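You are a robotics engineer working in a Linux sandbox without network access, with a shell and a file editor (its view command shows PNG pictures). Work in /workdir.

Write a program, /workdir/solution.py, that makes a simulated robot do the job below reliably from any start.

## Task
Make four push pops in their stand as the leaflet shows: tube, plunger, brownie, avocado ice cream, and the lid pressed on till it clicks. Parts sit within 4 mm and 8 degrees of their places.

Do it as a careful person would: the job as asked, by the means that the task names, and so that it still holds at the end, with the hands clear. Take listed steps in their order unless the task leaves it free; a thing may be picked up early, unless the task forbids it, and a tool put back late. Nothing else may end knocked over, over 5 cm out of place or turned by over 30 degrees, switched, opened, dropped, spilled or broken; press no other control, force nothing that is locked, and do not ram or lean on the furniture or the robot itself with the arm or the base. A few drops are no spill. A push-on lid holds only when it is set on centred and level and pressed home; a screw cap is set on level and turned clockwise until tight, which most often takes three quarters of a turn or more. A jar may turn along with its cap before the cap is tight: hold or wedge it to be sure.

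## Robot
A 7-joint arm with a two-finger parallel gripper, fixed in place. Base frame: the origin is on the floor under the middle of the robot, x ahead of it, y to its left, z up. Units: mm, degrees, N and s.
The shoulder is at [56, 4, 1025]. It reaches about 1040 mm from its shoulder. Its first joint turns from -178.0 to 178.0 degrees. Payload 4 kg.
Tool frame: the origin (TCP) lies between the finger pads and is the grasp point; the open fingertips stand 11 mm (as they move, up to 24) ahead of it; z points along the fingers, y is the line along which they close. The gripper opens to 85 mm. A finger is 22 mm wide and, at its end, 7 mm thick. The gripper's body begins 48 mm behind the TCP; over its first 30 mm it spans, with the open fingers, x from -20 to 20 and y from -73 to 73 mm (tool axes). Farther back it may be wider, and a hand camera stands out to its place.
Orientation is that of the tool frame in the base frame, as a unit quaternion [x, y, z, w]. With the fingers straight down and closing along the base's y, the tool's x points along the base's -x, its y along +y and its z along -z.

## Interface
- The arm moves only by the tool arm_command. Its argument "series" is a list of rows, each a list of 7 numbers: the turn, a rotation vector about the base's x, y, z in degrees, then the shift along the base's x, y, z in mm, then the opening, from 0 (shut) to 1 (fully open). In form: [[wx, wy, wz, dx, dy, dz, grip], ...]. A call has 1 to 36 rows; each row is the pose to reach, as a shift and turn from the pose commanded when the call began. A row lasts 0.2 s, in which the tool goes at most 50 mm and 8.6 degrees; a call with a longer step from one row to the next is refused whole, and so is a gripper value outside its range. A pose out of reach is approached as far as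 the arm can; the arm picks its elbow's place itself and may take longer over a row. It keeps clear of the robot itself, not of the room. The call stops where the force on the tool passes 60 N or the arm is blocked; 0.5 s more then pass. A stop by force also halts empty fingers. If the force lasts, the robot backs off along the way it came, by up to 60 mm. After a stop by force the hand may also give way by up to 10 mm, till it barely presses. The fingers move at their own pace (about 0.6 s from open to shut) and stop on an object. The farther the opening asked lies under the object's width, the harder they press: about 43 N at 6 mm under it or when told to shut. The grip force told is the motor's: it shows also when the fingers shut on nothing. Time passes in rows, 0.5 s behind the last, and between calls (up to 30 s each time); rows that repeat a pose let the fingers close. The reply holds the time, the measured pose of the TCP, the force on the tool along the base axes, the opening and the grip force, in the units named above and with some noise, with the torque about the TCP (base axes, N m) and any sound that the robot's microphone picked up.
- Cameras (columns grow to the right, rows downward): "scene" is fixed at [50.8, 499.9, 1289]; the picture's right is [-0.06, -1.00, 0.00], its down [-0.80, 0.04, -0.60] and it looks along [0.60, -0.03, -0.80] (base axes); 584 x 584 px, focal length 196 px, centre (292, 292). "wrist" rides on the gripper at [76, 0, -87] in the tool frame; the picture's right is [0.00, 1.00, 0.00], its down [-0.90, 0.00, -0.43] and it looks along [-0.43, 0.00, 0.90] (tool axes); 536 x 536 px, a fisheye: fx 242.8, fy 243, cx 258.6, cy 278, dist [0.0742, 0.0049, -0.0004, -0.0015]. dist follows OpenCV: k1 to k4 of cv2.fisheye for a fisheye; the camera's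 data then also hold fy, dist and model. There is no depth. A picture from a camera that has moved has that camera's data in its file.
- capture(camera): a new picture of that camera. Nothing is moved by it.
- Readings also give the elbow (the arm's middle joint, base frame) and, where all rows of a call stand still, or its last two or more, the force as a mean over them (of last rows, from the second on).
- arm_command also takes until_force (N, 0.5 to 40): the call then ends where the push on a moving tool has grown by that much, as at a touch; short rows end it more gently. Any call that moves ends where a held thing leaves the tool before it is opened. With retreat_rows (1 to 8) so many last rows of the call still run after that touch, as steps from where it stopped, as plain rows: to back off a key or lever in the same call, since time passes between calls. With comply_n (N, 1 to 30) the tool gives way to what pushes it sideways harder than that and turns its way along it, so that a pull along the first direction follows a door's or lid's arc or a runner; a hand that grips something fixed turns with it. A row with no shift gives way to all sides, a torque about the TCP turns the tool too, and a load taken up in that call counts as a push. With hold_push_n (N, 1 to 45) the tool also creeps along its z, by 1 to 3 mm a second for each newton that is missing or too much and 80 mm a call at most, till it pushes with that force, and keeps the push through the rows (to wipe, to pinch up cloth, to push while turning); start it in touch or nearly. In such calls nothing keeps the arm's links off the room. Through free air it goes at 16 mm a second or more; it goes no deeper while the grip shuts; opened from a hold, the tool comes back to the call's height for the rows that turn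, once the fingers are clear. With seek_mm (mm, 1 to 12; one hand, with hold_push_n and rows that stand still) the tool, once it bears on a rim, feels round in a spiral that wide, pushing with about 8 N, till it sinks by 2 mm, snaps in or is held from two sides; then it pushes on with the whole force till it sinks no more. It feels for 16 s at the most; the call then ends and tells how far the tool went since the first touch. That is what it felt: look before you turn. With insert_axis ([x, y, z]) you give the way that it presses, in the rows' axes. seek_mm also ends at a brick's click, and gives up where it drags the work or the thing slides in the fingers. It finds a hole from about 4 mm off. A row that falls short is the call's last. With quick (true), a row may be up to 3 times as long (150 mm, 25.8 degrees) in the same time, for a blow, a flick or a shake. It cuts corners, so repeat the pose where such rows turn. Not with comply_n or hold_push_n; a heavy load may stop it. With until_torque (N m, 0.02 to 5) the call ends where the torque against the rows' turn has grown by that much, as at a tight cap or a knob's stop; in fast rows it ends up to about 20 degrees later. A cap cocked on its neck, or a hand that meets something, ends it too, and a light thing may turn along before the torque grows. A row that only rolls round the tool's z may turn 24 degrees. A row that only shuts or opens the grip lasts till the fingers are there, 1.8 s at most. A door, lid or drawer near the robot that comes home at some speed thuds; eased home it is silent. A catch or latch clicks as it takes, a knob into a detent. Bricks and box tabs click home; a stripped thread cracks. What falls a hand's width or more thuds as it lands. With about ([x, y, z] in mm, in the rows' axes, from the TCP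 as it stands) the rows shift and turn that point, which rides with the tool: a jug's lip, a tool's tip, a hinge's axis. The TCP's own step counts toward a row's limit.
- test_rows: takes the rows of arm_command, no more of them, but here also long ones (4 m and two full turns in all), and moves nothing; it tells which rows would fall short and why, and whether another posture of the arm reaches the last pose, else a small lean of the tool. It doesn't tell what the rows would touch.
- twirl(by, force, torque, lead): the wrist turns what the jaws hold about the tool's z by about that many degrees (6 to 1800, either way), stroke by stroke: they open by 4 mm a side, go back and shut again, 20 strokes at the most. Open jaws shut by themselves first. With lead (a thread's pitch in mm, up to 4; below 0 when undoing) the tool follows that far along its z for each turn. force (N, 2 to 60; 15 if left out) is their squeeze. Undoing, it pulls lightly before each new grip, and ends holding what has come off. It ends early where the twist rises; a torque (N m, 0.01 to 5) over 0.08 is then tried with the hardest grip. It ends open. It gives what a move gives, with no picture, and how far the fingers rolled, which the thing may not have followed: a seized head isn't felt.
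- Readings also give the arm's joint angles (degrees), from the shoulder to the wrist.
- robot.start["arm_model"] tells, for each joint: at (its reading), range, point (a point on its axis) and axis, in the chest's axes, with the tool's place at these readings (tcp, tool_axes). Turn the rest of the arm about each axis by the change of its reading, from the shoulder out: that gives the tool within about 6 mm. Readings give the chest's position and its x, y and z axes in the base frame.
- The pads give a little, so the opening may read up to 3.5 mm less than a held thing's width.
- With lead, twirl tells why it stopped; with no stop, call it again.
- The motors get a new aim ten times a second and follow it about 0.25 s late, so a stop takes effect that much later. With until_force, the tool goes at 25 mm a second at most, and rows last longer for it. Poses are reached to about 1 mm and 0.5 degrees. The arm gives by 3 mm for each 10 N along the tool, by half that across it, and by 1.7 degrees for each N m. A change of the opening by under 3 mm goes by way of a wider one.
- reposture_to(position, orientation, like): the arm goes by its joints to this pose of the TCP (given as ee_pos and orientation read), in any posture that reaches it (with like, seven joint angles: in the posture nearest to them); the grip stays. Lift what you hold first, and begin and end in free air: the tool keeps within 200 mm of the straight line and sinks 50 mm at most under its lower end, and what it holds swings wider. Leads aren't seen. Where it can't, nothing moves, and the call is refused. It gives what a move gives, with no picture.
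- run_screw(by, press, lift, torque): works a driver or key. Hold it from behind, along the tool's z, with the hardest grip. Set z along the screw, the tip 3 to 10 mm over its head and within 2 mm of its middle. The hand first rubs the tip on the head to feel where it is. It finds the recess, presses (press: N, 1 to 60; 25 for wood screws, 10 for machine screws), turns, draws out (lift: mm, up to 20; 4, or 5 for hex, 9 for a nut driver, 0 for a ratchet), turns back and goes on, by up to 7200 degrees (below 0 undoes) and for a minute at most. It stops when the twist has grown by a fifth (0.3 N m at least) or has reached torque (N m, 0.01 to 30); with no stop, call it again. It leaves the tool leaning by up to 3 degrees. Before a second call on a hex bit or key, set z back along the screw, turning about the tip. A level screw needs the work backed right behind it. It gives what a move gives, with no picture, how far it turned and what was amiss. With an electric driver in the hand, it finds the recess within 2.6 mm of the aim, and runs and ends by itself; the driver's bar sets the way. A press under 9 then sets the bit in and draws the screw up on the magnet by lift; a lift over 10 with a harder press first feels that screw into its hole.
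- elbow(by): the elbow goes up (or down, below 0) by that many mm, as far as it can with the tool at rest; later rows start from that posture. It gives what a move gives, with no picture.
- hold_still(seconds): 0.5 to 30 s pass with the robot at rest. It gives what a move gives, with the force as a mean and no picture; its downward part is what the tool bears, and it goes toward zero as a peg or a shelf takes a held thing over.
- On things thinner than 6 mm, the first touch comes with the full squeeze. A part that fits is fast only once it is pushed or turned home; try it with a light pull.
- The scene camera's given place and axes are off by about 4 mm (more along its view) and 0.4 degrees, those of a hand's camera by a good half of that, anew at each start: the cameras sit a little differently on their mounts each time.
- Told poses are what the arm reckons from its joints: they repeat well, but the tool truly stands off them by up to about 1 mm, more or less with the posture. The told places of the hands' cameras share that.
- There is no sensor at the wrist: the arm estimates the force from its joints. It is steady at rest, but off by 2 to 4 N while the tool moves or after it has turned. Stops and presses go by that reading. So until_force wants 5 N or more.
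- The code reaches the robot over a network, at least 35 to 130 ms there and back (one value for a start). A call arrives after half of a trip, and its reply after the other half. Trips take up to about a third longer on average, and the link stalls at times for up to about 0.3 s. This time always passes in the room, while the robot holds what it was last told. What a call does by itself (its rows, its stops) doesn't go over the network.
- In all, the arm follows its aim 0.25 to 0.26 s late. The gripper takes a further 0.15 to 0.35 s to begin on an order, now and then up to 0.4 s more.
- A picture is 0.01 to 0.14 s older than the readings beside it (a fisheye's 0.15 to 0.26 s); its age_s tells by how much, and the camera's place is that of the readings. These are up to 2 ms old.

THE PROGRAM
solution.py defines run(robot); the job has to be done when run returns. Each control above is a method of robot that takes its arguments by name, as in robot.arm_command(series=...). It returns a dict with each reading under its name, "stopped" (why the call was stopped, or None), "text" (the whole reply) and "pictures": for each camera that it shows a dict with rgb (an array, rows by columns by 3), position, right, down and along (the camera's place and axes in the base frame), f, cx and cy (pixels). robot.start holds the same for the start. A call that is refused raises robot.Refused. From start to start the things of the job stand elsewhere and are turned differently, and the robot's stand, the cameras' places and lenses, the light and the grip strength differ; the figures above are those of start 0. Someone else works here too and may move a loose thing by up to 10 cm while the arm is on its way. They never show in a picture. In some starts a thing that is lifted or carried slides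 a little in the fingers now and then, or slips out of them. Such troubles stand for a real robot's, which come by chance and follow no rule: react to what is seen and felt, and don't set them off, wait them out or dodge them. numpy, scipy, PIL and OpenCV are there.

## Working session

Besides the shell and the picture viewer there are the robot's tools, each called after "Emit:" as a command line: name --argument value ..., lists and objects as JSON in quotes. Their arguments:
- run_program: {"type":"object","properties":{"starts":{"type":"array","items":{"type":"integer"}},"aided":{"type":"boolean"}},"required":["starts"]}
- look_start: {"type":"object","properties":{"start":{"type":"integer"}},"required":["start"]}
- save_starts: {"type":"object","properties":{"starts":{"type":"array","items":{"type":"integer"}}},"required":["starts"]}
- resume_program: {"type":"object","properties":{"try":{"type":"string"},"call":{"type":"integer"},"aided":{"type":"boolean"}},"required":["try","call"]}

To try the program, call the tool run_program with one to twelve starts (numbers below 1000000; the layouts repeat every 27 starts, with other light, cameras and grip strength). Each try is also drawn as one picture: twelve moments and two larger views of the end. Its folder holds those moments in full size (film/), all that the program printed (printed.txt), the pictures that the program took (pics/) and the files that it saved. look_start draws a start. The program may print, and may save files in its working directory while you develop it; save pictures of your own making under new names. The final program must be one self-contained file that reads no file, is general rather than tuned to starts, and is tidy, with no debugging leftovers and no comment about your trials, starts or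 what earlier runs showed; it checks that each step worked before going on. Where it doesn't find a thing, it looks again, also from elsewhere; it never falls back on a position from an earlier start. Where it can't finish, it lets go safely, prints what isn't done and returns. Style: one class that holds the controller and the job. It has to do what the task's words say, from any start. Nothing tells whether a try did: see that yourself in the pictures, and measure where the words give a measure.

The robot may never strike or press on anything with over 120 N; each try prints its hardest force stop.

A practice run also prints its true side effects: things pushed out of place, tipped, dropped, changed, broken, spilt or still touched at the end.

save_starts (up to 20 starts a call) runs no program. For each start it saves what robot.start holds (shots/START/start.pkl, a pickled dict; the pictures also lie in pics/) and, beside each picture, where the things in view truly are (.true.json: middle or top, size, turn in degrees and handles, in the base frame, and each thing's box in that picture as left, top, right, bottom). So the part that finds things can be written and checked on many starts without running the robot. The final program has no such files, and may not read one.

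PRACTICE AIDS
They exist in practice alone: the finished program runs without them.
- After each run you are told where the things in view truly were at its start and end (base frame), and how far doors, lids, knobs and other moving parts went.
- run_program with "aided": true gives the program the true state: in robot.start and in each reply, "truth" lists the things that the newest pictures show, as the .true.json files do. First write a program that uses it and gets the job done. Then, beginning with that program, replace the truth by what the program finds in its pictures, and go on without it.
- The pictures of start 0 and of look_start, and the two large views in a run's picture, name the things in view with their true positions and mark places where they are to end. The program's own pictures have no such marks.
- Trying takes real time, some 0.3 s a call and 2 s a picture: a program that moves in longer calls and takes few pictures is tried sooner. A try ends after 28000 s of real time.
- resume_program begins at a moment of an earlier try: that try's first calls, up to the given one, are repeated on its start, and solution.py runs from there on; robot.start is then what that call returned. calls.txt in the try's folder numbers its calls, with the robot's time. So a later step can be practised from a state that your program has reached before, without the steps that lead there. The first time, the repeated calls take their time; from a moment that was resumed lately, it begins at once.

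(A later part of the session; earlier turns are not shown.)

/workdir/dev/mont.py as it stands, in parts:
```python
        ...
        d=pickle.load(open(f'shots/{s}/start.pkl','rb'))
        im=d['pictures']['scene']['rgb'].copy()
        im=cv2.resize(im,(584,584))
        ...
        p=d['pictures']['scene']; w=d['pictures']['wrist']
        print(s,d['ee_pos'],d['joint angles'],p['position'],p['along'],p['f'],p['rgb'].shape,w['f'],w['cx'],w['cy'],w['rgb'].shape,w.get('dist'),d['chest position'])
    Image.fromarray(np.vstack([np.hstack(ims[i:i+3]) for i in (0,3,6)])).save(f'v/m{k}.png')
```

View /workdir/v/m0.png

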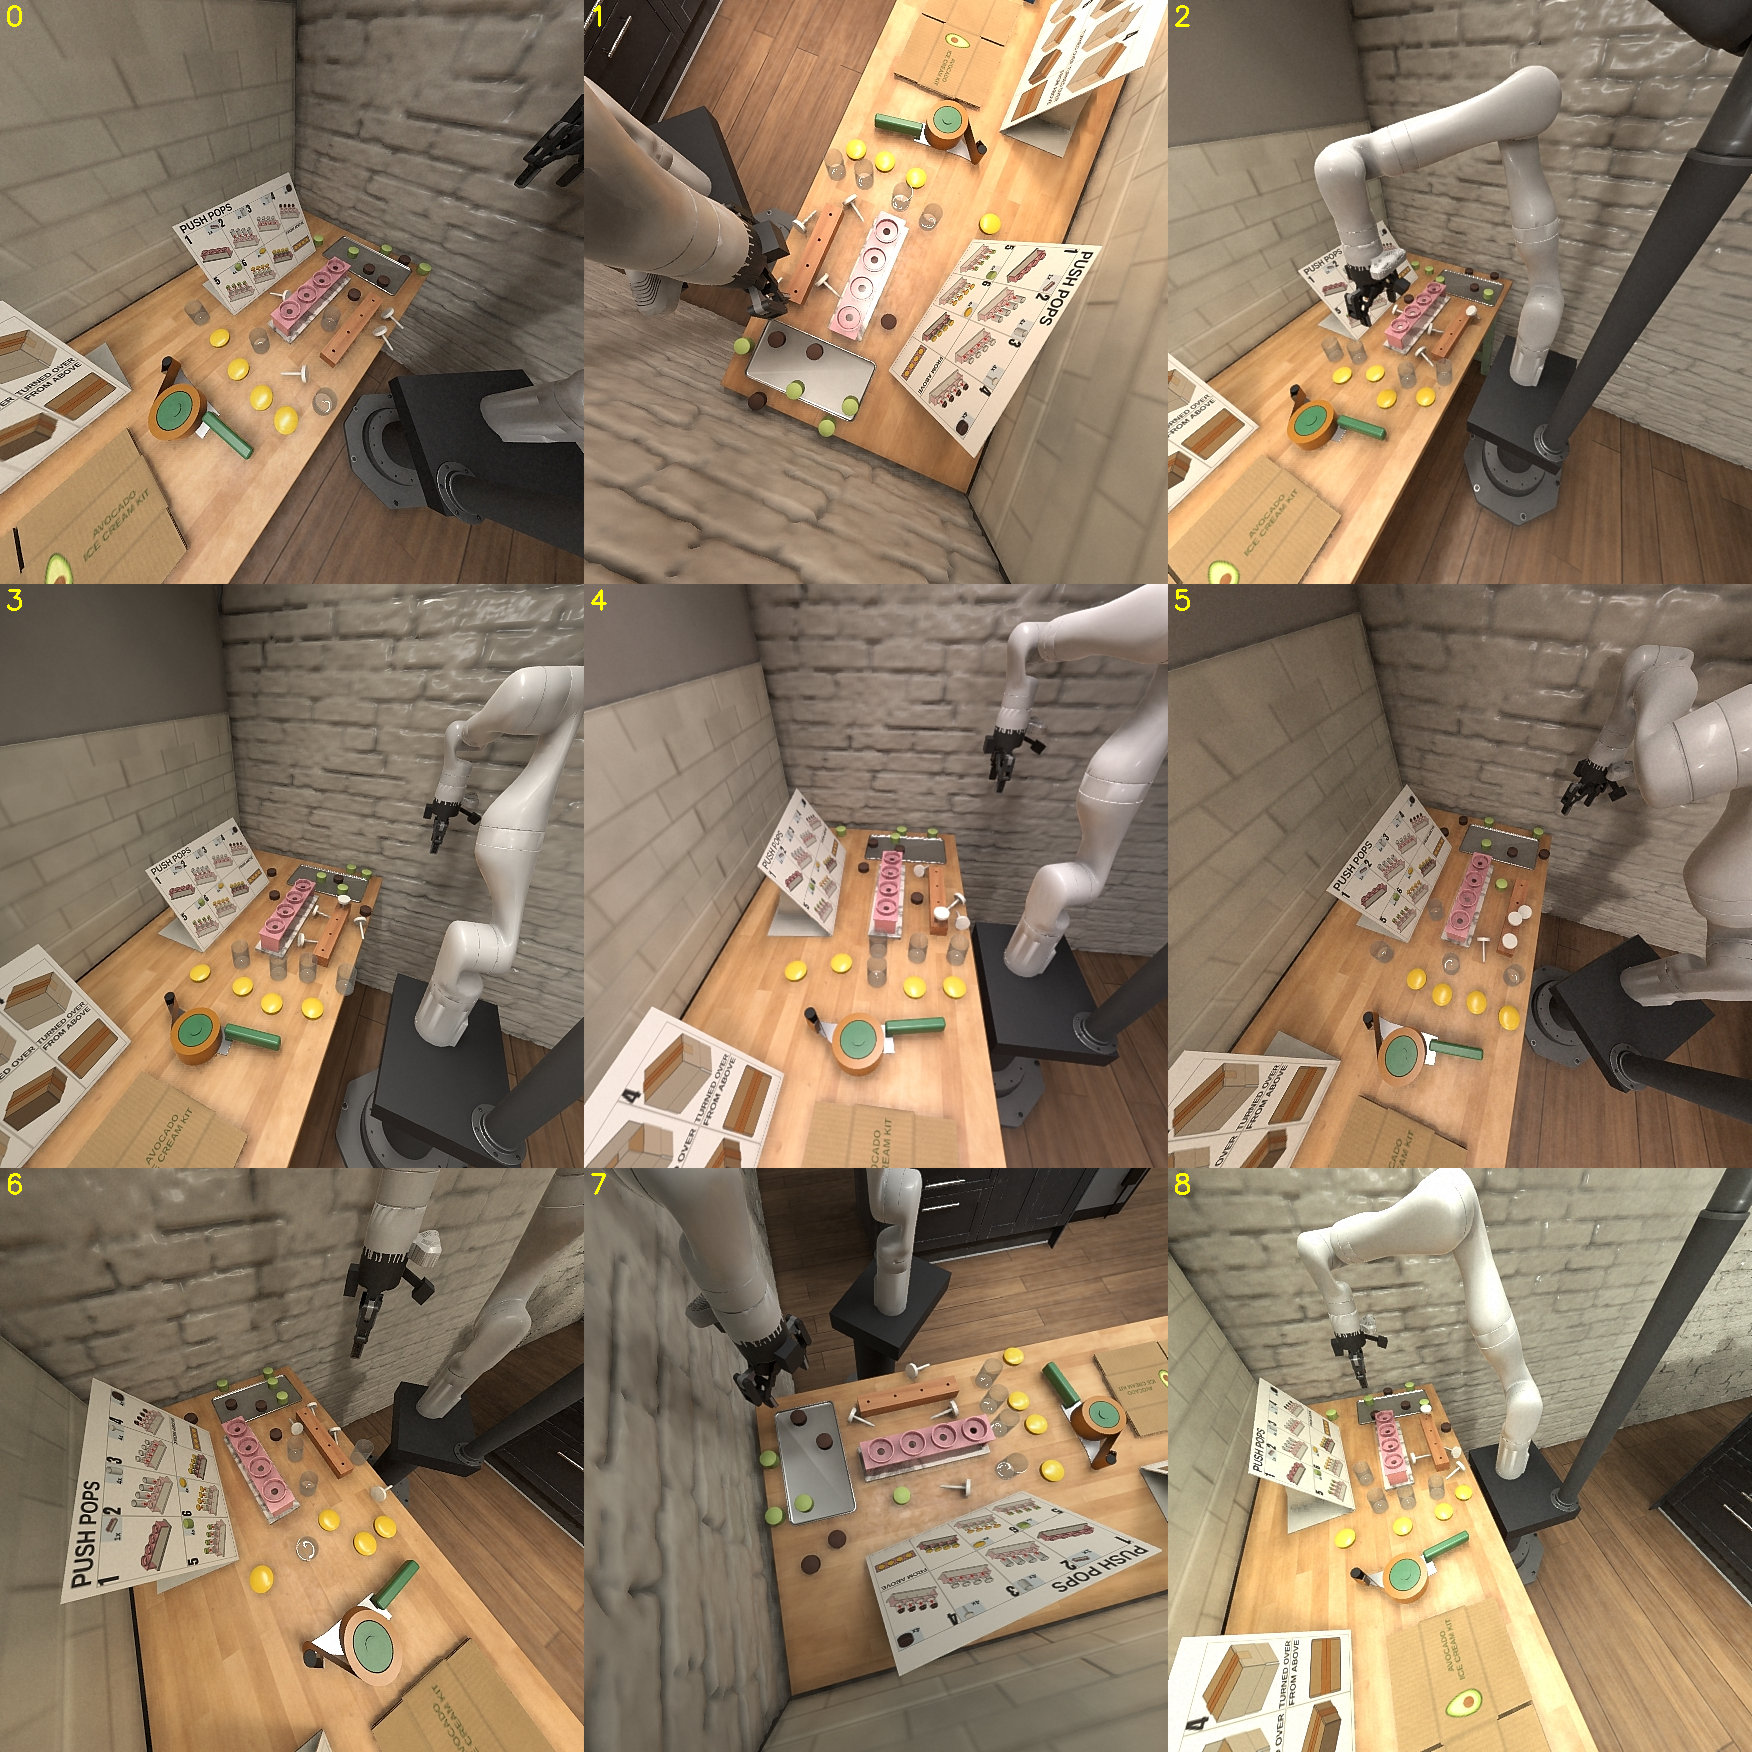

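View /workdir/v/m9.png

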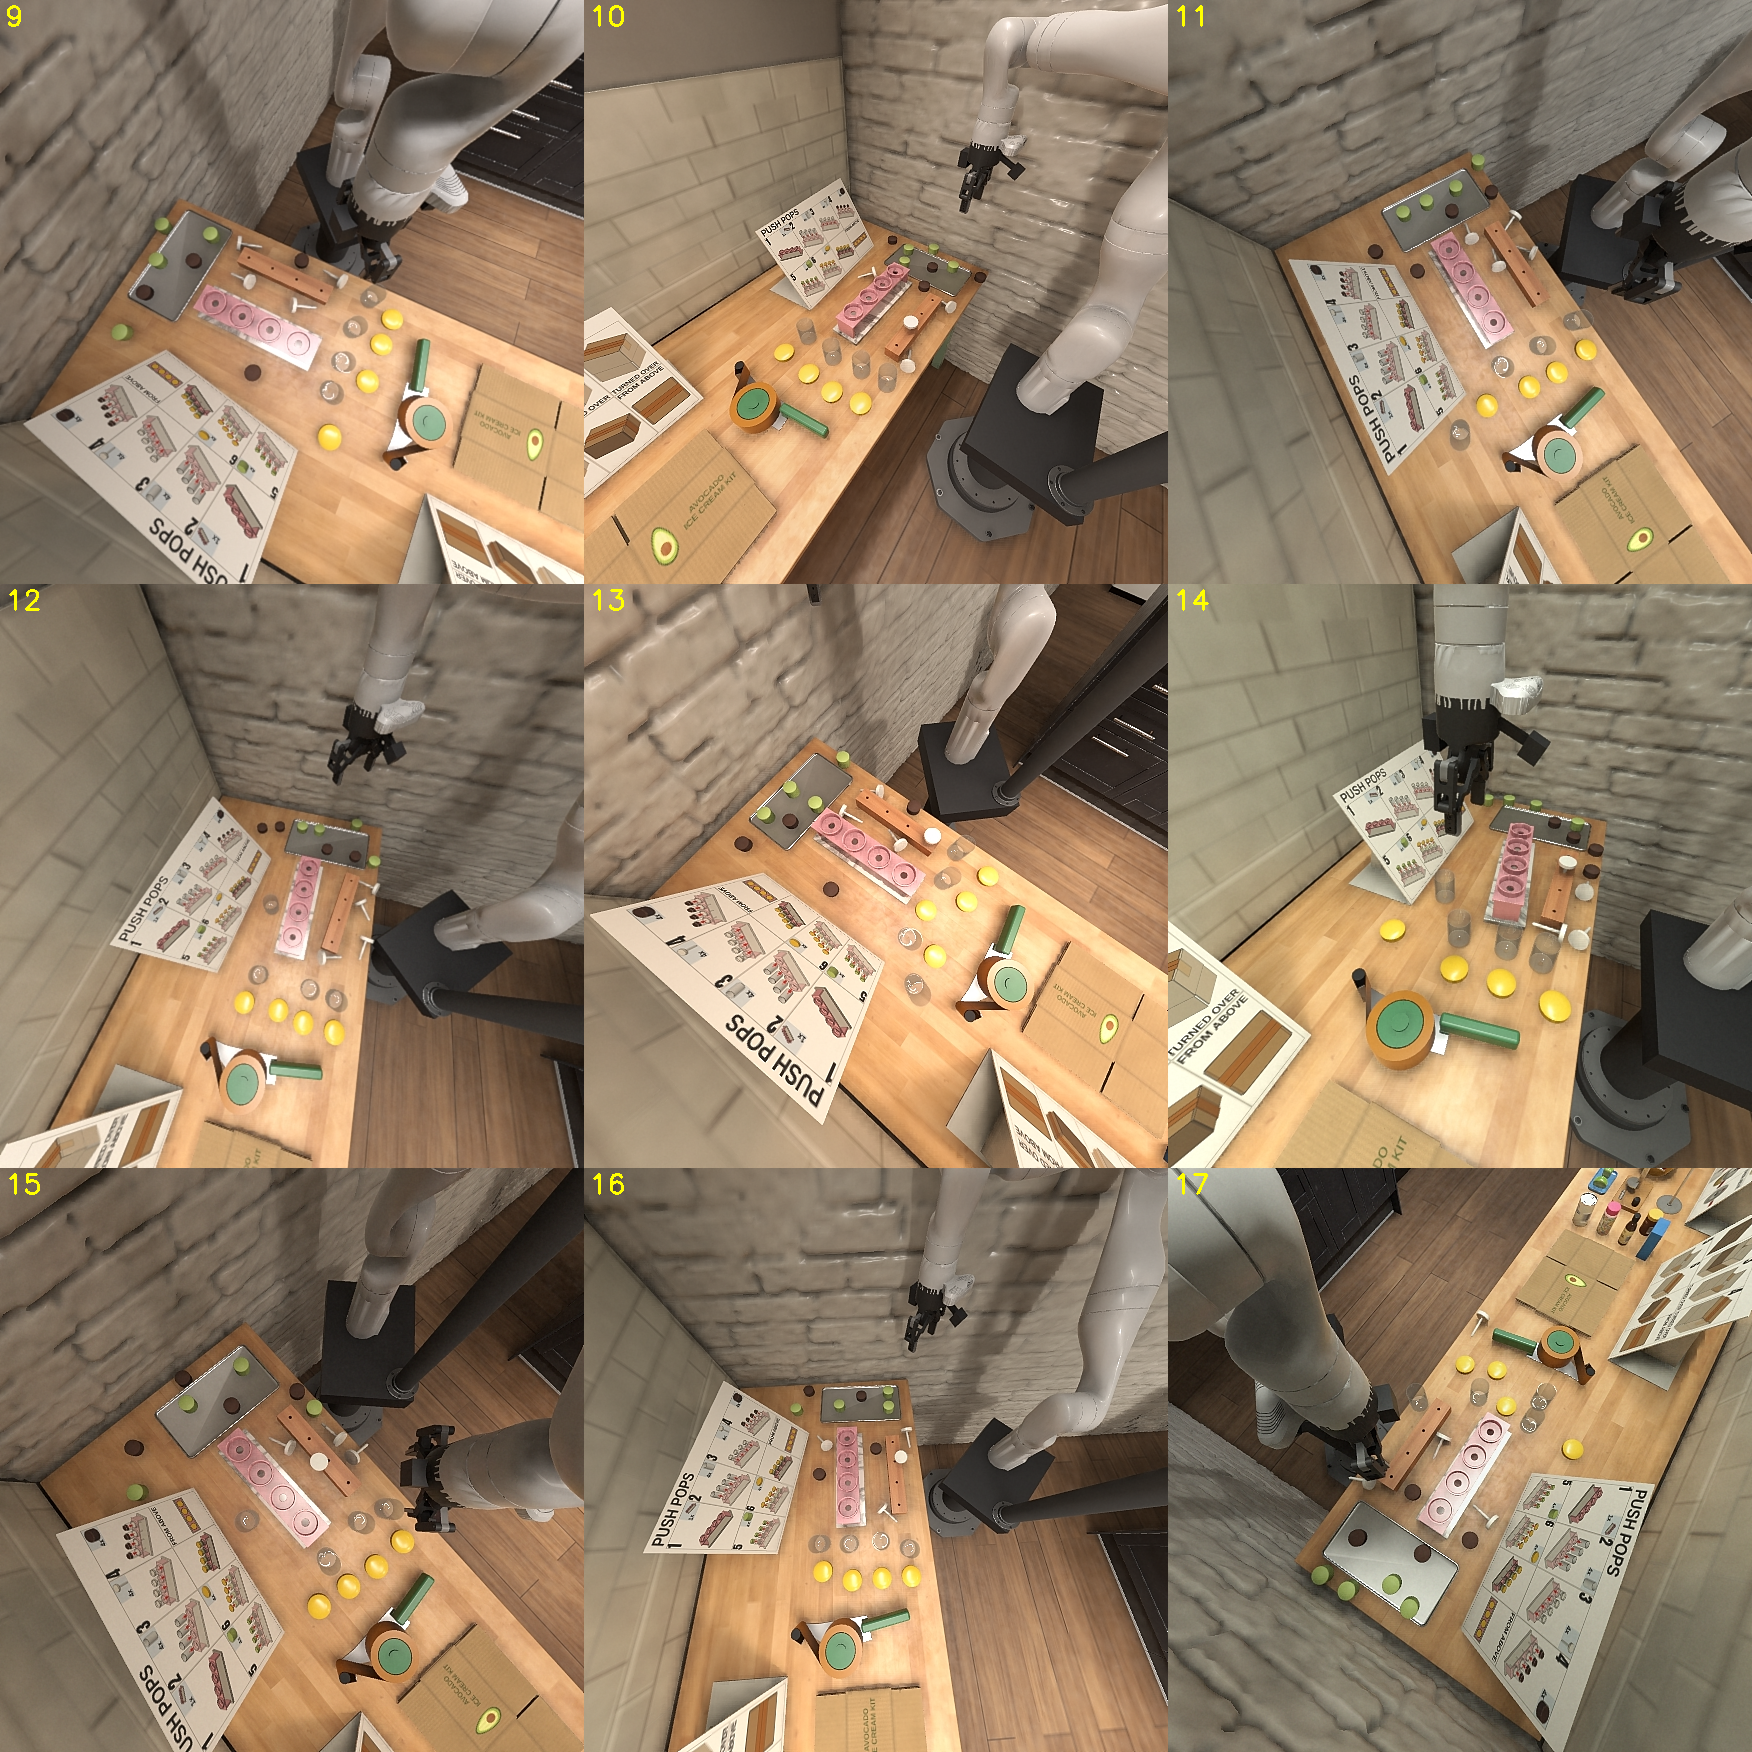

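View /workdir/v/m18.png

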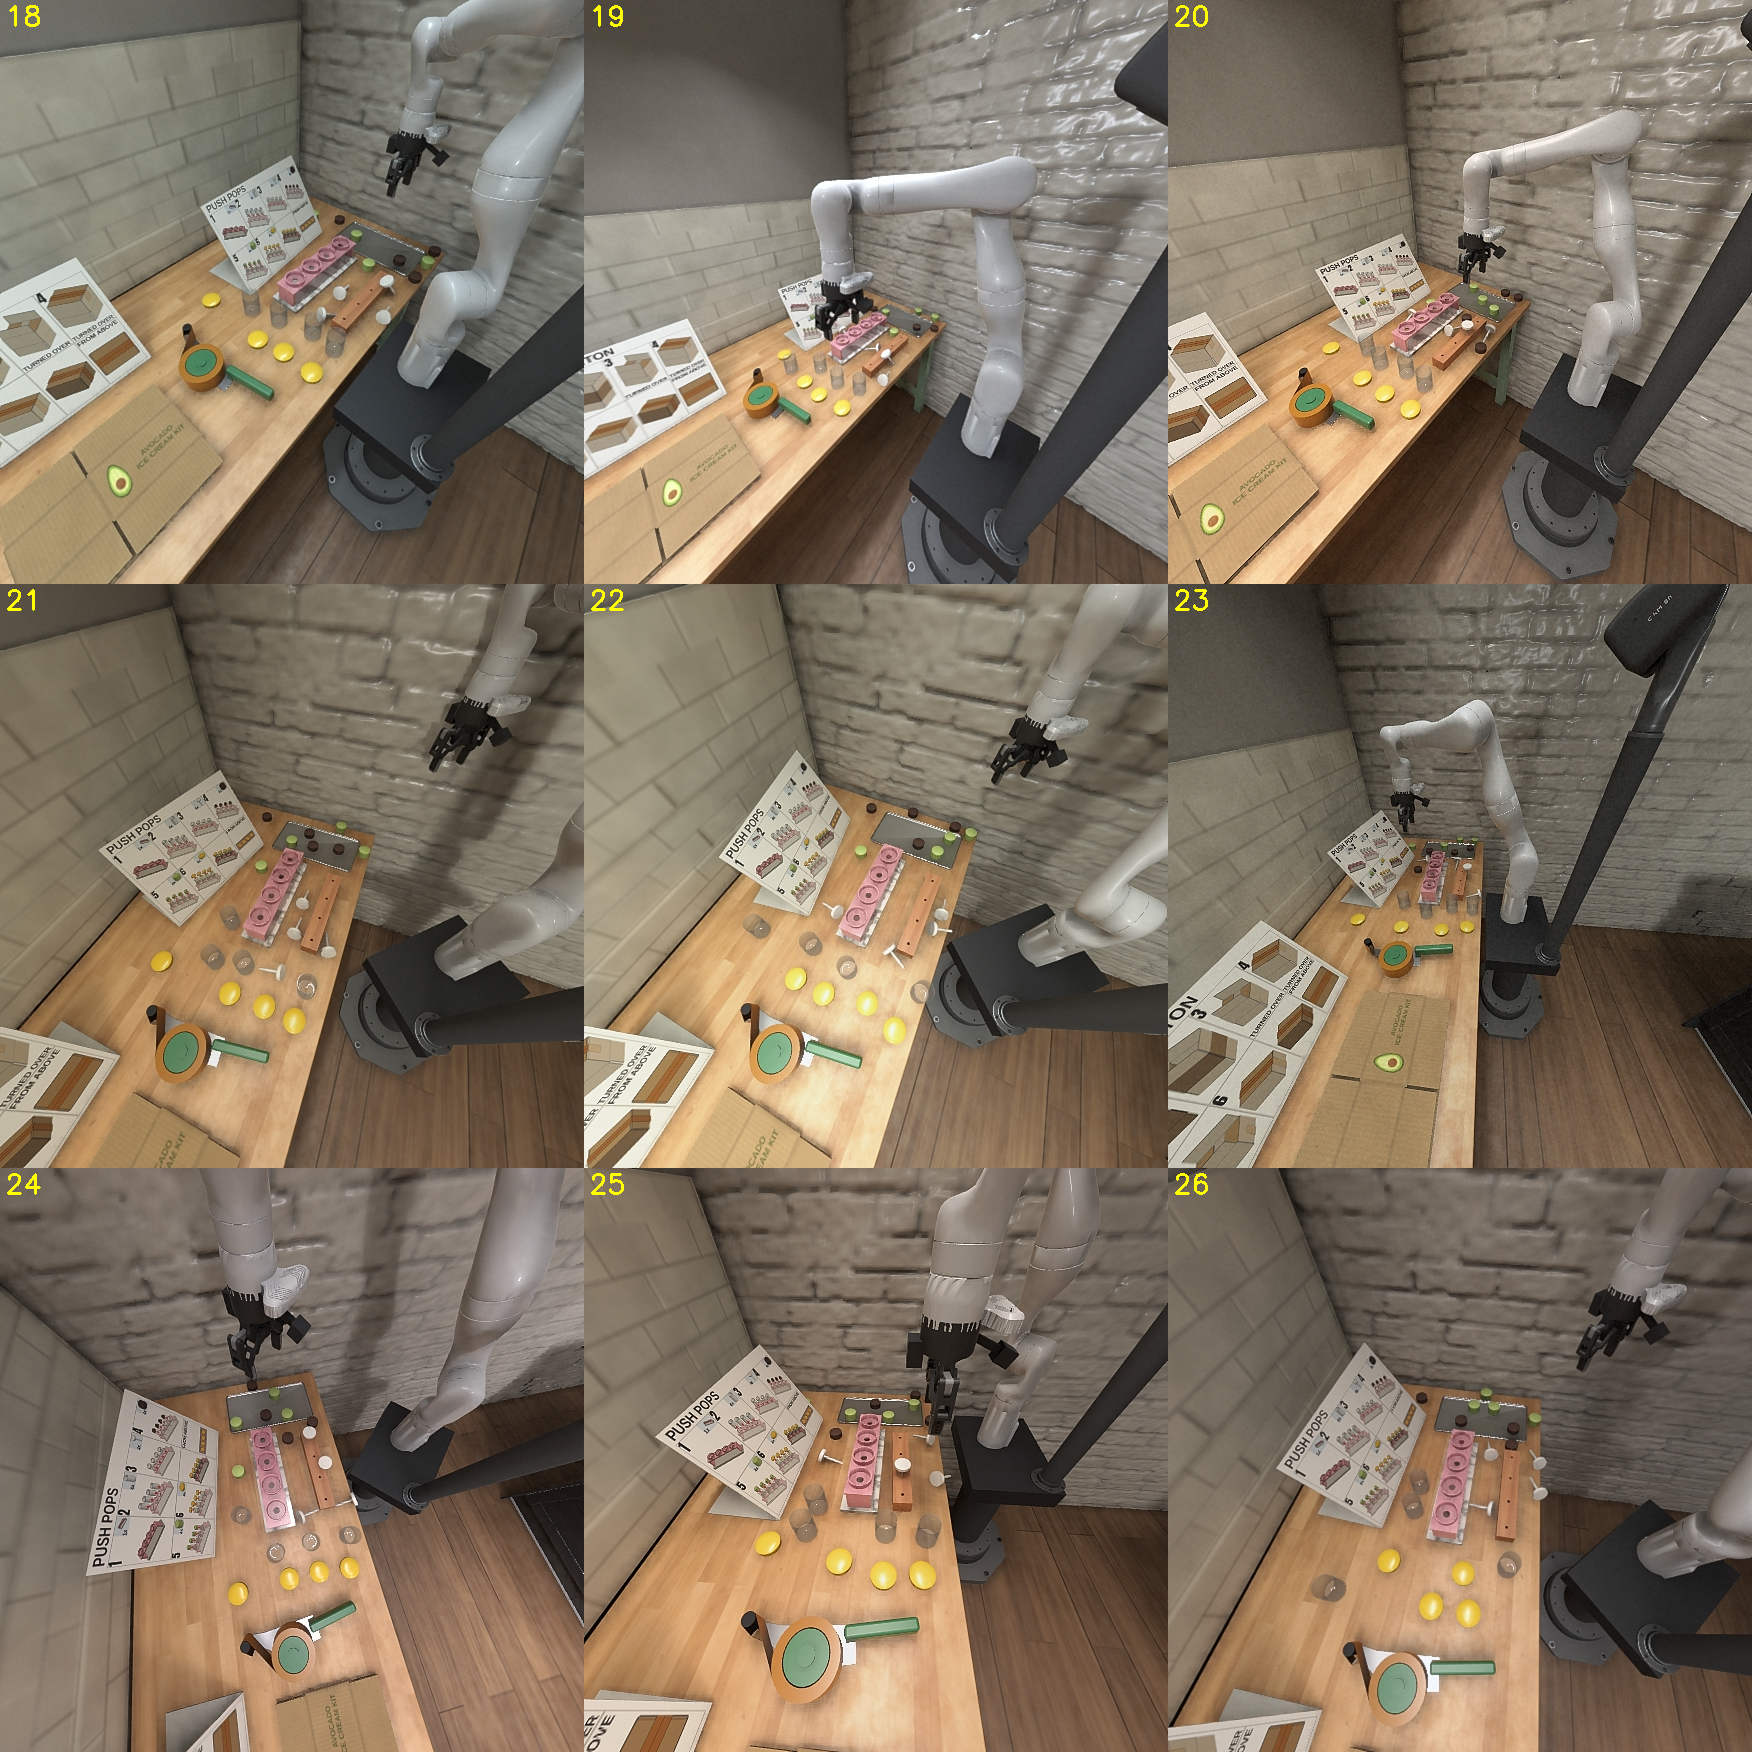

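```bash
cd /workdir; cat > dev/common.py <<'E'
import pickle,json,numpy as np,cv2
from PIL import Image
def project(p,P):
    P=np.asarray(P,float)
    R=np.array([p['right'],p['down'],p['along']],float)
    q=(P-np.asarray(p['position'],float))@R.T
    if p.get('model')=='fisheye':
        r=np.hypot(q[...,0],q[...,1])+1e-9
        th=np.arctan2(r,q[...,2]); k=p['dist']; t2=th*th
        d=th*(1+t2*(k[0]+t2*(k[1]+t2*(k[2]+t2*k[3]))))
        return np.stack([p['cx']+p['f']*d*q[...,0]/r,p['cy']+p['fy']*d*q[...,1]/r],-1)
    z=np.maximum(q[...,2],1e-3)
    return np.stack([p['cx']+p['f']*q[...,0]/z,p['cy']+p['f']*q[...,1]/z],-1)
def truth(s):
    T=json.load(open(f'/workdir/shots/{s}/pics/000_scene.true.json'))['things']
    for t in json.load(open(f'/workdir/shots/{s}/pics/000_wrist.true.json'))['things']:
        if not any(t['centre']==u['centre'] for u in T): T.append(t)
    return T
def start(s): return pickle.load(open(f'/workdir/shots/{s}/start.pkl','rb'))
def standframe(T):
    st=[t for t in T if 'stand' in t['name']][0]
    c=np.array(st['centre'][:2]); a=np.radians(st['yaw']+90)
    u=np.array([np.cos(a),np.sin(a)])
    if u@c<0:u=-u
    return c,u,np.array([-u[1],u[0]])
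def loadpic(path):
    path=path[:-4] if path.endswith('.png') else path
    p=json.load(open(path+'.json')); p['rgb']=np.array(Image.open(path+'.png').convert('RGB')); return p
def grid(ims,n):
    h=max(i.shape[0] for i in ims); w=max(i.shape[1] for i in ims)
    o=np.zeros((h*((len(ims)+n-1)//n),w*n,3),np.uint8)
    for k,i in enumerate(ims): o[k//n*h:k//n*h+i.shape[0],k%n*w:k%n*w+i.shape[1]]=i
    return o
def save(name,im): Image.fromarray(im).save('/workdir/v/'+name+'.png')
E
cat > dev/top.py <<'E'
from common import *
ims=[]
for s in range(27):
    T=truth(s); c,u,v=standframe(T)
    f=lambda P:(int((np.array(P[:2])-c)@u),int((np.array(P[:2])-c)@v))
    print(s,'robot',f([60,0]),'ang',round(np.degrees(np.arctan2(u[1],u[0]))),'cam',f(start(s)['pictures']['scene']['position']))
    for n in ['tube','plunger','brownie','avocado']:
        print('   ',n[:4],' '.join(str(f(t['centre'])+((int(t['centre'][2]),t['tilt']) if n=='plunger' else ())).replace(' ','') for t in T if n in t['name']),end='')
    print([t for t in T if not any(n in t['name'] for n in ['tube','plunger','brownie','avocado','stand'])])
    if s in (1,7,9,11,13,15):
        p=start(s)['pictures']['scene']
        U,V=np.meshgrid(np.arange(600,-300,-2.),np.arange(700,-500,-2.),indexing='ij')
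        P=np.dstack([c[0]+U*u[0]+V*v[0],c[1]+U*u[1]+V*v[1],U*0+740])
        m=project(p,P).astype(np.float32)
        im=cv2.remap(p['rgb'],m[...,0]-.5,m[...,1]-.5,cv2.INTER_CUBIC)
        im[::50,::4]=(0,255,255); im[::4,::50]=(0,255,255)
        cv2.putText(im,str(s),(5,25),0,0.9,(255,255,0),2)
        ims.append(im)
save('top',grid(ims,3))
E
cd dev; python3 top.py
```

```text
0 robot (-543, -42) ang 45 cam (-196, 317)
    tube (-208,222) (-92,34) (13,222) (222,288)    plun (-109,219,753,74) (98,61,752,74) (-248,-36,745,62) (-238,-112,749,67)    brow (-151,-388) (-92,-112) (-139,-229) (-71,-249)    avoc (-224,-385) (-70,-388) (19,-282)[]
1 robot (-543, 42) ang -45 cam (50, -70)
    tube (-198,236) (-118,242) (-3,224) (86,205)    plun (-103,154,753,74) (-82,-67,752,74) (-215,79,752,74) (-224,-125,752,74)    brow (-156,-243) (-53,-234) (94,-86) (-137,-408)    avoc (-226,-292) (-58,-340) (86,-321)[]
2 robot (-425, 50) ang 0 cam (-433, 546)
    tube (-206,181) (-110,238) (166,267) (87,240)    plun (-120,147,753,74) (-94,25,752,74) (83,1,752,74) (-193,-97,770,36)    brow (-162,-400) (-113,-270) (109,-80) (-38,-378)    avoc (-187,-249) (138,-295) (45,-238)[]
3 robot (-475, 200) ang 0 cam (-314, 699)
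    tube (-244,181) (-137,187) (-58,214) (60,222)    plun (-238,-53,752,74) (-99,67,752,74) (-96,-72,752,74) (-155,-109,780,0)    brow (-229,-154) (-83,-305) (114,-103) (198,-244)    avoc (-112,-402) (-182,-386) (-16,-281)[]
4 robot (-375, 200) ang 0 cam (-34, 699)
    tube (-198,208) (-93,213) (8,294) (13,209)    plun (-222,67,752,74) (-206,16,752,74) (-156,110,780,3) (-116,-157,752,74)    brow (-22,-258) (104,-138) (-92,-2) (87,-292)    avoc (-153,-386) (0,-329) (-23,-389)[]
5 robot (-543, 107) ang 45 cam (-76, 347)
    tube (-190,203) (193,264) (-12,231) (93,87)    plun (-156,123,780,0) (-158,50,780,0) (-198,-3,770,36) (-93,155,752,74)    brow (-102,-253) (200,-272) (-226,-287) (144,-367)    avoc (-93,-87) (8,-254) (-185,-393)[]
6 robot (-654, 111) ang 49 cam (58, 281)
    tube (-287,132) (-93,130) (-123,17) (3,265)    plun (-182,-88,752,74) (-279,255,751,72) (-267,42,752,74) (-269,-86,753,74)    brow (110,-299) (-109,-81) (-127,-219) (-37,-284)    avoc (-50,-393) (-219,-295) (-211,-209)[]
7 robot (-492, 42) ang -45 cam (207, -176)
    tube (-160,226) (-84,212) (-13,214) (99,188)    plun (-238,60,752,74) (111,48,752,74) (-88,81,752,74) (-118,-135,753,74)    brow (-164,-299) (-81,-243) (165,-260) (206,-329)    avoc (-65,-389) (102,-86) (79,-393)[]
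8 robot (-375, 200) ang 0 cam (-35, 699)
    tube (-110,224) (71,217) (-15,232) (104,97)    plun (-186,163,752,74) (-203,58,752,74) (-95,65,759,84) (-162,-139,776,7)    brow (-223,-68) (-94,-258) (37,-228) (-34,-391)    avoc (55,-335) (-173,-233) (-138,-391)[]
9 robot (-542, 7) ang 45 cam (51, 120)
    tube (-200,238) (-103,226) (-11,233) (66,234)    plun (-216,121,753,74) (-101,84,753,74) (-197,-134,753,74) (-98,-110,753,74)    brow (54,-327) (-219,21) (-84,-254) (111,39)    avoc (-174,-246) (-41,-343) (-140,-392)[]
10 robot (-525, 0) ang 0 cam (-364, 499)
    tube (-190,208) (-111,219) (-19,236) (90,229)    plun (-200,109,753,74) (-155,37,780,0) (-185,-146,753,74) (116,-100,752,74)    brow (-236,-347) (-89,-178) (164,-346) (-65,-285)    avoc (-129,-330) (-13,-390) (36,-240)[]
11 robot (-492, 7) ang 45 cam (100, 120)
    tube (-205,224) (-84,230) (34,221) (211,304)    plun (-212,-118,752,74) (-203,-26,752,74) (-92,-160,753,74) (-117,-45,753,74)    brow (-224,-239) (-82,-243) (181,-245) (101,-128)    avoc (-242,-351) (-131,-304) (-28,-306)[]
12 robot (-491, -28) ang 46 cam (-20, 203)
    tube (-153,243) (-77,234) (93,23) (71,233)    plun (-126,135,752,74) (-213,-131,753,74) (-220,87,752,74) (-212,-35,752,74)    brow (-158,-236) (-50,-241) (218,-281) (152,-304)    avoc (-145,-381) (-5,-319) (-226,-227)[]
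13 robot (-473, 25) ang 47 cam (123, 117)
    tube (-165,198) (-70,211) (115,215) (199,293)    plun (-132,115,780,0) (-75,-114,753,74) (-95,28,752,74) (-178,-120,752,74)    brow (44,-252) (-210,19) (178,-317) (133,-27)    avoc (-218,-256) (-36,-317) (-41,-222)[]
14 robot (-422, 163) ang 9 cam (-8, 602)
    tube (-88,239) (-14,227) (90,223) (156,108)    plun (-97,158,759,85) (-176,147,753,74) (-127,-21,780,0) (-188,-7,753,74)    brow (-161,-226) (-205,-76) (-225,-182) (-102,-299)    avoc (-173,-301) (-33,-395) (143,-393)[]
15 robot (-489, -171) ang 47 cam (-15, 52)
    tube (-170,230) (-98,207) (22,219) (101,19)    plun (-88,-73,752,74) (-207,-4,753,74) (-117,33,776,5) (-227,82,749,67)    brow (-217,-146) (-16,-381) (-62,-233) (200,-323)    avoc (263,-224) (-216,-80) (-153,-296)[]
16 robot (-543, -42) ang 45 cam (-76, 197)
    tube (-173,238) (-91,212) (2,214) (91,208)    plun (-124,134,753,74) (98,-142,752,74) (-191,-57,770,36) (-215,-133,753,74)    brow (-95,-99) (-52,-329) (159,-371) (105,-16)    avoc (-159,-337) (-154,-267) (33,-285)[]
17 robot (-542, -7) ang -45 cam (51, -120)
    tube (-222,106) (-86,210) (74,215) (67,290)    plun (-212,410,753,74) (-101,25,752,74) (-229,-160,751,71) (92,-62,752,74)    brow (-142,-280) (-91,-113) (97,-135) (14,-224)    avoc (-89,-387) (-163,-393) (-7,-320)[]
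18 robot (-396, 94) ang -1 cam (-414, 593)
    tube (-205,188) (-129,185) (-28,216) (60,239)    plun (-244,-17,752,74) (-128,100,752,74) (-98,-9,753,74) (-211,-97,770,36)    brow (-231,-387) (-240,-213) (-161,-251) (144,-322)    avoc (-94,-157) (239,-272) (26,-264)[]
19 robot (-575, 100) ang 0 cam (-584, 599)
    tube (-184,205) (-102,238) (5,234) (94,312)    plun (-223,95,752,74) (-80,13,753,74) (-191,27,770,36) (86,19,752,74)    brow (-225,-312) (134,-256) (-152,-257) (207,-304)    avoc (-84,-391) (-89,-143) (-184,-397)[]
20 robot (-575, -50) ang 0 cam (-584, 599)
    tube (-170,216) (-88,213) (7,238) (93,223)    plun (-88,-48,753,74) (104,12,752,74) (-155,-36,780,0) (-209,-92,753,74)    brow (-193,-394) (-225,-19) (-127,-394) (-88,-130)    avoc (-156,-235) (93,-117) (-78,-269)[]
21 robot (-542, 7) ang 45 cam (-195, 367)
    tube (-183,230) (95,133) (-4,236) (82,253)    plun (-98,72,752,74) (-199,90,752,74) (-86,-31,753,74) (-76,223,753,74)    brow (-132,-274) (198,-344) (-37,-253) (-2,-312)    avoc (-224,-294) (-110,-391) (102,-89)[]
22 robot (-492, -42) ang 45 cam (-145, 317)
    tube (-227,209) (258,243) (-29,234) (90,222)    plun (-137,153,753,74) (105,96,752,74) (-230,21,751,71) (-214,-50,753,74)    brow (-60,-253) (-161,-391) (173,-350) (12,-395)    avoc (-155,-319) (-221,-374) (111,-131)[]
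23 robot (-356, 190) ang 1 cam (-185, 836)
    tube (-192,183) (-105,180) (-3,219) (102,174)    plun (-192,93,752,74) (-159,-52,776,6) (97,-166,752,74) (-96,-139,753,74)    brow (-159,-313) (-71,-258) (103,-80) (76,-261)    avoc (187,-296) (-92,-404) (-185,-401)[]
24 robot (-492, -42) ang 45 cam (-25, 197)
    tube (-195,226) (-77,219) (26,226) (108,98)    plun (-96,137,752,74) (-215,129,752,74) (-193,-17,770,36) (-154,-109,780,0)    brow (-187,-177) (-26,-241) (-86,-134) (2,-386)    avoc (101,-46) (-103,-223) (82,-229)[]
25 robot (-404, -159) ang -1 cam (-75, 495)
    tube (-168,216) (-71,213) (107,156) (117,229)    plun (-171,-138,753,74) (-104,49,780,0) (107,-8,753,74) (-227,28,747,65)    brow (-205,-233) (-154,-399) (121,-130) (3,-314)    avoc (-144,-315) (86,-231) (-53,-228)[]
26 robot (-543, 107) ang 45 cam (-76, 347)
    tube (-167,200) (236,319) (98,91) (98,16)    plun (-83,52,752,74) (-231,-38,753,74) (-229,-142,752,74) (-84,-151,752,74)    brow (-156,-243) (21,-248) (183,-336) (-154,-175)    avoc (-224,-292) (-82,-320) (-48,-387)[]
```

View /workdir/v/top.png

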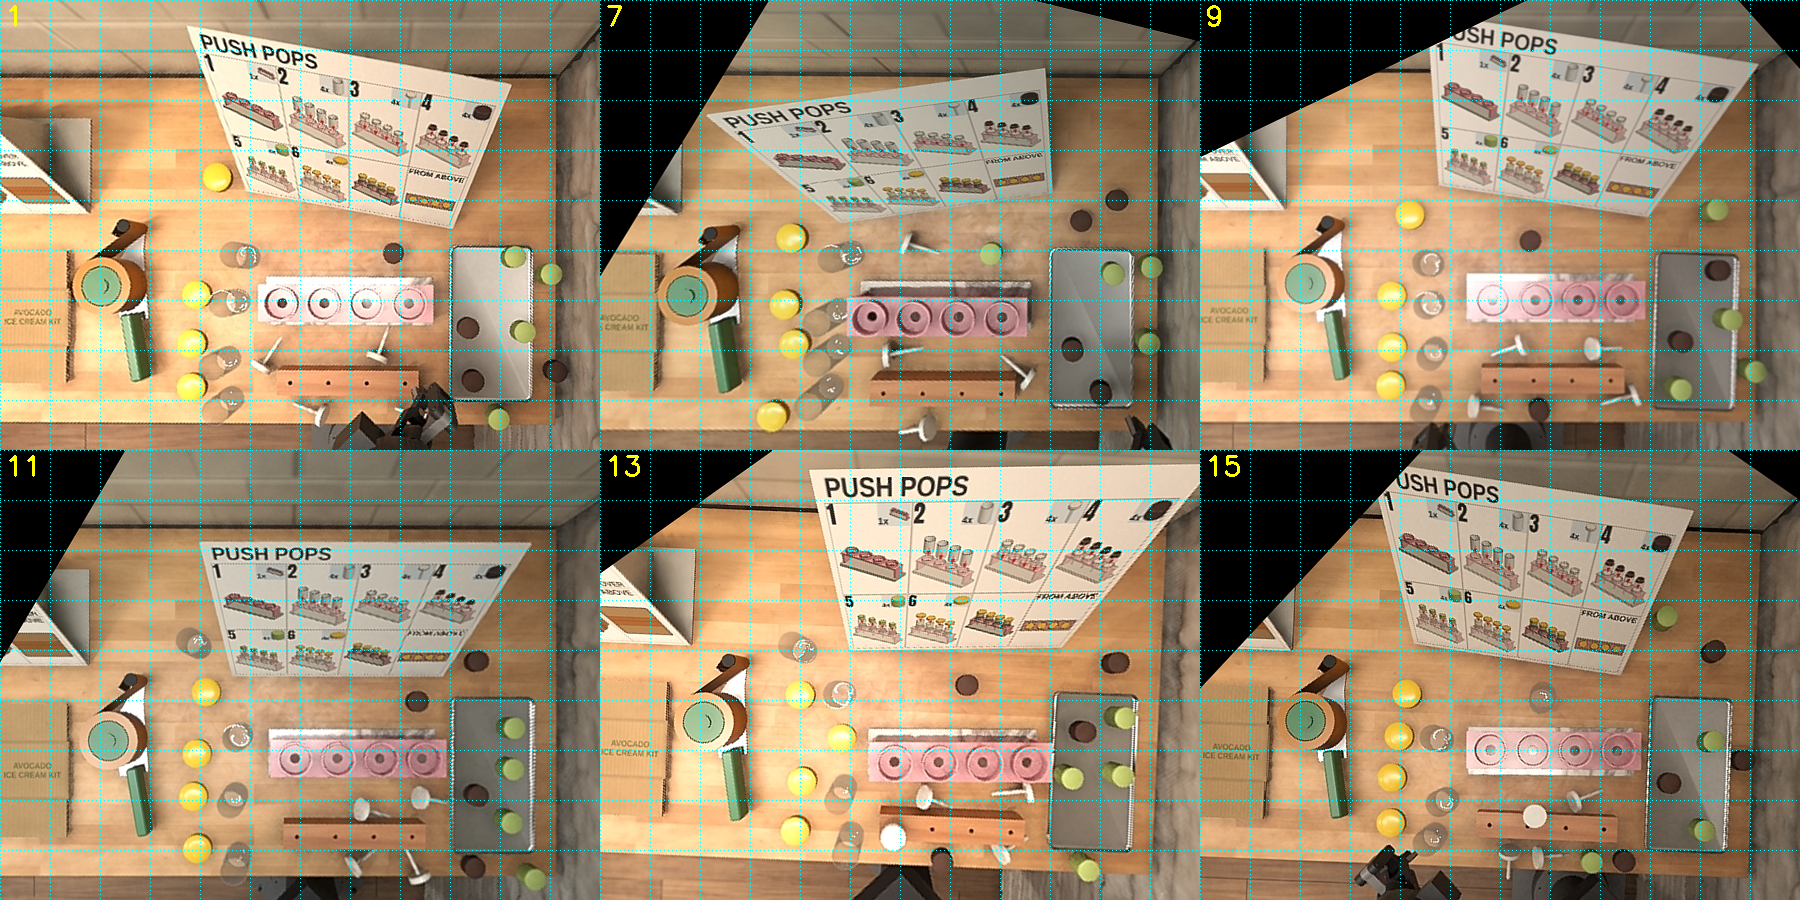

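```bash
cd /workdir; cat > dev/base.py <<'E'
import numpy as np, cv2, time, pickle
from scipy.spatial.transform import Rotation as Rot
def down(yaw, tilt=0.0, roll=0.0):
    """tool x toward yaw; tilt>0 leans the hand's body toward tool x"""
    return Rot.from_euler('z', yaw, degrees=True).as_matrix() @ Rot.from_euler('x', roll, degrees=True).as_matrix() @ Rot.from_euler('y', tilt, degrees=True).as_matrix() @ np.diag([1., -1, -1])
class B:
    def __init__(s, robot):
        s.r = robot; s.last = robot.start
        s.p = np.array(s.last['ee_pos'], float); s.R = Rot.from_quat(s.last['orientation']).as_matrix(); s.g = min(1, s.last['width'] / 85)
        s.T = robot.start.get('truth')
        st = [t for t in (s.T or []) if 'stand' in t['name']]
        if st:
            st = st[0]
            s.c = np.array(st['centre'][:2] + [0.]); a = np.radians(st['yaw'] + 90)
            u = np.array([np.cos(a), np.sin(a), 0])
            if u @ s.c < 0: u = -u
            s.u = u; s.v = np.array([-u[1], u[0], 0]); s.a = np.degrees(np.arctan2(u[1], u[0]))
    def W(s, u, v, z): return s.c + u * s.u + v * s.v + np.array([0, 0, z])
    def move(s, p=None, R=None, g=None, step=45, rs=8, hold=0, **kw):
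        p = s.p if p is None else np.array(p, float); R = s.R if R is None else R
        if g is not None: s.g = g
        while True:
            w = Rot.from_matrix(R @ s.R.T).as_rotvec(degrees=True); d = p - s.p
            n = max(1, int(np.ceil(max(np.linalg.norm(d) / step, np.linalg.norm(w) / rs))))
            m = min(n, 36 - hold)
            rows = [[*(w * k / n), *(d * k / n), s.g] for k in range(1, m + 1)]
            rows += [rows[-1]] * hold
            t0 = time.time()
            s.last = r = s.r.arm_command(series=[[float(x) for x in q] for q in rows], **kw)
            s.p = s.p + d * m / n; s.R = Rot.from_rotvec(w * m / n, degrees=True).as_matrix() @ s.R
            print('mv', np.round(s.p, 1), 'got', r['ee_pos'], 'dR', np.round(Rot.from_matrix(Rot.from_quat(r['orientation']).as_matrix() @ s.R.T).as_rotvec(degrees=True), 1), 'F', r['wrist_force'], 'w', r['width'], r['gripper_force'], 'q', np.round(r['joint angles']).astype(int), r['stopped'], 't', r['t'], [l for l in r['text'].split('\n') if 'ound' in l or 'hear' in l])
            if r['stopped'] or 'hold_push_n' in kw or 'comply_n' in kw:
                s.p = np.array(r['ee_pos'], float); s.R = Rot.from_quat(r['orientation']).as_matrix(); return r
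            if m == n: return r
    def cap(s, c='wrist'):
        return s.r.capture(camera=c)
E
cat dev/base.py - > solution.py <<'E'
def run(robot):
    b = B(robot)
    print(robot.start['truth'])
    r=b.move(b.W(-150, 0, 1080), down(-100))
    print(r['text'], r.keys(), r['pictures'].keys())
    b.move(b.W(-100, 0, 1050), down(0))
    t=time.time(); r=b.cap(); print(time.time()-t, r['text'], r.keys(), r['truth'])
    b.move(b.W(-100, 250, 950), down(0)); r=b.cap(); print([t for t in r['truth'] if 'lid' in t['name']])
    b.move(b.W(-100, 250, 850), down(0)); r=b.cap(); print(r['truth'])
    b.move(b.W(-150, 50, 880), down(0)); r=b.cap()
    b.move(b.W(0, 0, 880), down(0)); r=b.cap()
    b.move(b.W(0, 0, 950), down(90)); r=b.cap()
    b.move(b.W(-50, -250, 950), down(90)); r=b.cap(); print(r['truth'])
    b.move(b.W(-50, 0, 1000), down(130))
    b.move(b.W(150, 0, 950), down(150, 30)); r=b.cap()
    b.move(b.W(-50, 0, 1050), down(90))
    for yaw in (120, 75, 30, -15, -60):
        b.move([380, 280, 1100], down(yaw)); b.cap('scene')
    for g in (0.5, 0.1):
        b.move(g=g); b.cap('scene'); b.cap()
E
```

```text
(no output)
```

Emit:
run_program --starts '[10]' --aided true

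```text
start 10: the program ran to its end; ended at 37 s after 35 calls; force stops 0; side effects: none; picture: runs/004_start10/film.png
truly, at the start (base frame, mm): push pop stand middle [585.0, 0.0, 786.0], turned -90.0 degrees; push pop tube middle [395.0, 208.0, 777.0], turned -177.0 degrees; plunger middle [385.0, 109.0, 753.0], turned -180.0 degrees; brownie round middle [349.0, -347.0, 751.0], turned 98.0 degrees; avocado ice cream round middle [456.0, -330.0, 759.0], turned 110.0 degrees; push pop tube middle [474.0, 219.0, 777.0], turned -3.0 degrees; plunger middle [430.0, 37.0, 780.0], turned -90.0 degrees; brownie round middle [496.0, -178.0, 751.0], turned 115.0 degrees; avocado ice cream round middle [572.0, -390.0, 755.0], turned -105.0 degrees; push pop tube middle [566.0, 236.0, 777.0], turned -73.0 degrees; plunger middle [400.0, -146.0, 753.0], turned -112.0 degrees; brownie round middle [749.0, -346.0, 751.0], turned 170.0 degrees; avocado ice cream round middle [621.0, -240.0, 759.0], turned -65.0 degrees; push pop tube middle [675.0, 229.0, 777.0], turned -62.0 degrees; plunger middle [701.0, -100.0, 752.0], turned -48.0 degrees; brownie round middle [520.0, -285.0, 755.0], turned 4.0 degrees
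truly, at the end (base frame, mm): push pop stand middle [585.0, 0.0, 786.0], turned -90.0 degrees; push pop tube middle [395.0, 208.0, 777.0], turned -177.0 degrees; plunger middle [385.0, 109.0, 753.0], turned -180.0 degrees; brownie round middle [349.0, -347.0, 751.0], turned 98.0 degrees; avocado ice cream round middle [456.0, -330.0, 759.0], turned 110.0 degrees; push pop tube middle [474.0, 219.0, 777.0], turned -3.0 degrees; plunger middle [430.0, 37.0, 780.0], turned -90.0 degrees; brownie round middle [496.0, -178.0, 751.0], turned 115.0 degrees; avocado ice cream round middle [572.0, -390.0, 755.0], turned -105.0 degrees; push pop tube middle [566.0, 236.0, 777.0], turned -73.0 degrees; plunger middle [400.0, -146.0, 753.0], turned -112.0 degrees; push pop tube middle [675.0, 229.0, 777.0], turned -62.0 degrees; brownie round middle [520.0, -285.0, 755.0], turned 4.0 degrees; avocado ice cream round middle [651.0, -320.0, 759.0], turned -90.0 degrees; push pop lid middle [418.0, 293.0, 749.0], turned -91.0 degrees; push pop lid middle [498.0, 314.0, 749.0], turned -90.0 degrees
40.0, 770.0]}, {'name': 'push pop tube', 'centre': [566.0, 236.0, 777.0], 'size': [50.0, 50.0, 74.0], 'yaw': -73.0, 'tilt': 0, 'foot_top_z': [740.0, 814.0]}, {'name': 'plunger', 'centre': [400.0, -146.0, 753.0], 'size': [43.0, 43.0, 72.0], 'yaw': -112.0, 'tilt': 74, 'foot_top_z': [722.0, 783.0]}, {'name': 'brownie round', 'centre': [749.0, -346.0, 751.0], 'size': [42.0, 42.0, 22.0], 'yaw': 170.0, 'tilt': 0, 'foot_top_z': [740.0, 762.0]}, {'name': 'avocado ice cream round', 'centre': [621.0, -240.0, 759.0], 'size': [42.0, 42.0, 30.0], 'yaw': -65.0, 'tilt': 0, 'foot_top_z': [744.0, 774.0]}, {'name': 'push pop tube', 'centre': [675.0, 229.0, 777.0], 'size': [50.0, 50.0, 74.0], 'yaw': -62.0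, 'tilt': 0, 'foot_top_z': [740.0, 814.0]}, {'name': 'plunger', 'centre': [701.0, -100.0, 752.0], 'size': [43.0, 43.0, 72.0], 'yaw': -48.0, 'tilt': 74, 'foot_top_z': [718.0, 786.0]}, {'name': 'brownie round', 'centre': [520.0, -285.0, 755.0], 'size': [42.0, 42.0, 22.0], 'yaw': 4.0, 'tilt': 0, 'foot_top_z': [744.0, 766.0]}]
mv [ 535.    0. 1000.] got [534.5, -0.2, 1000.6] dR [-0.4 -0.2  0.1] F [-0.7, 0.6, -1.3] w 85.1 0.1 q [-30  33 -50  82  26  76 108] None t 19.6 []
mv [735.   0. 950.] got [734.7, 0.3, 950.2] dR [0.1 0.3 0. ] F [1.1, -0.4, -0.7] w 85.1 0.0 q [-12  44 -38  76  57  56 108] None t 21.3 []
mv [ 535.    0. 1050.] got [535.1, 0.0, 1050.2] dR [-0. -0.  0.] F [2.3, 1.4, -2.2] w 85.1 0.1 q [-24  28 -40  76  18  83  75] None t 23.8 []
mv [ 380.  280. 1100.] got [379.1, 280.1, 1099.9] dR [-0.3 -0.1 -0.1] F [-1.0, -0.2, -1.0] w 85.1 0.1 q [  7  23 -52  77  18  89  62] None t 26.0 []
mv [ 380.  280. 1100.] got [379.5, 279.9, 1100.0] dR [-0.1 -0.1  0. ] F [-0.2, 0.2, -1.5] w 85.1 0.0 q [ 13  20 -42  78  13  87  22] None t 27.9 []
mv [ 380.  280. 1100.] got [380.0, 279.7, 1100.2] dR [ 0.1  0.1 -0.3] F [-0.7, -0.3, -1.8] w 85.1 0.2 q [ 19  18 -32  78   9  87 -20] None t 29.7 []
mv [ 380.  280. 1100.] got [379.9, 280.2, 1100.7] dR [0.2 0.1 0.1] F [-0.6, 0.8, -2.2] w 85.1 0.1 q [ 25  17 -23  78   6  86 -62] None t 31.6 []
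mv [ 380.  280. 1100.] got [379.5, 280.5, 1100.3] dR [ 0.1 -0.2 -0. ] F [-0.7, -0.3, -1.0] w 85.1 0.1 q [  31   16  -15   78    4   86 -105] None t 33.5 []
mv [ 380.  280. 1100.] got [379.7, 280.3, 1100.5] dR [ 0.1 -0.2  0.1] F [0.4, 1.5, 0.0] w 43.2 0.0 q [  31   16  -15   78    4   86 -105] None t 35.4 []
mv [ 380.  280. 1100.] got [379.7, 280.3, 1100.4] dR [ 0.1 -0.2  0.1] F [0.3, 1.4, 0.0] w 8.2 0.1 q [  31   16  -15   78    4   86 -105] None t 36.7 []
```

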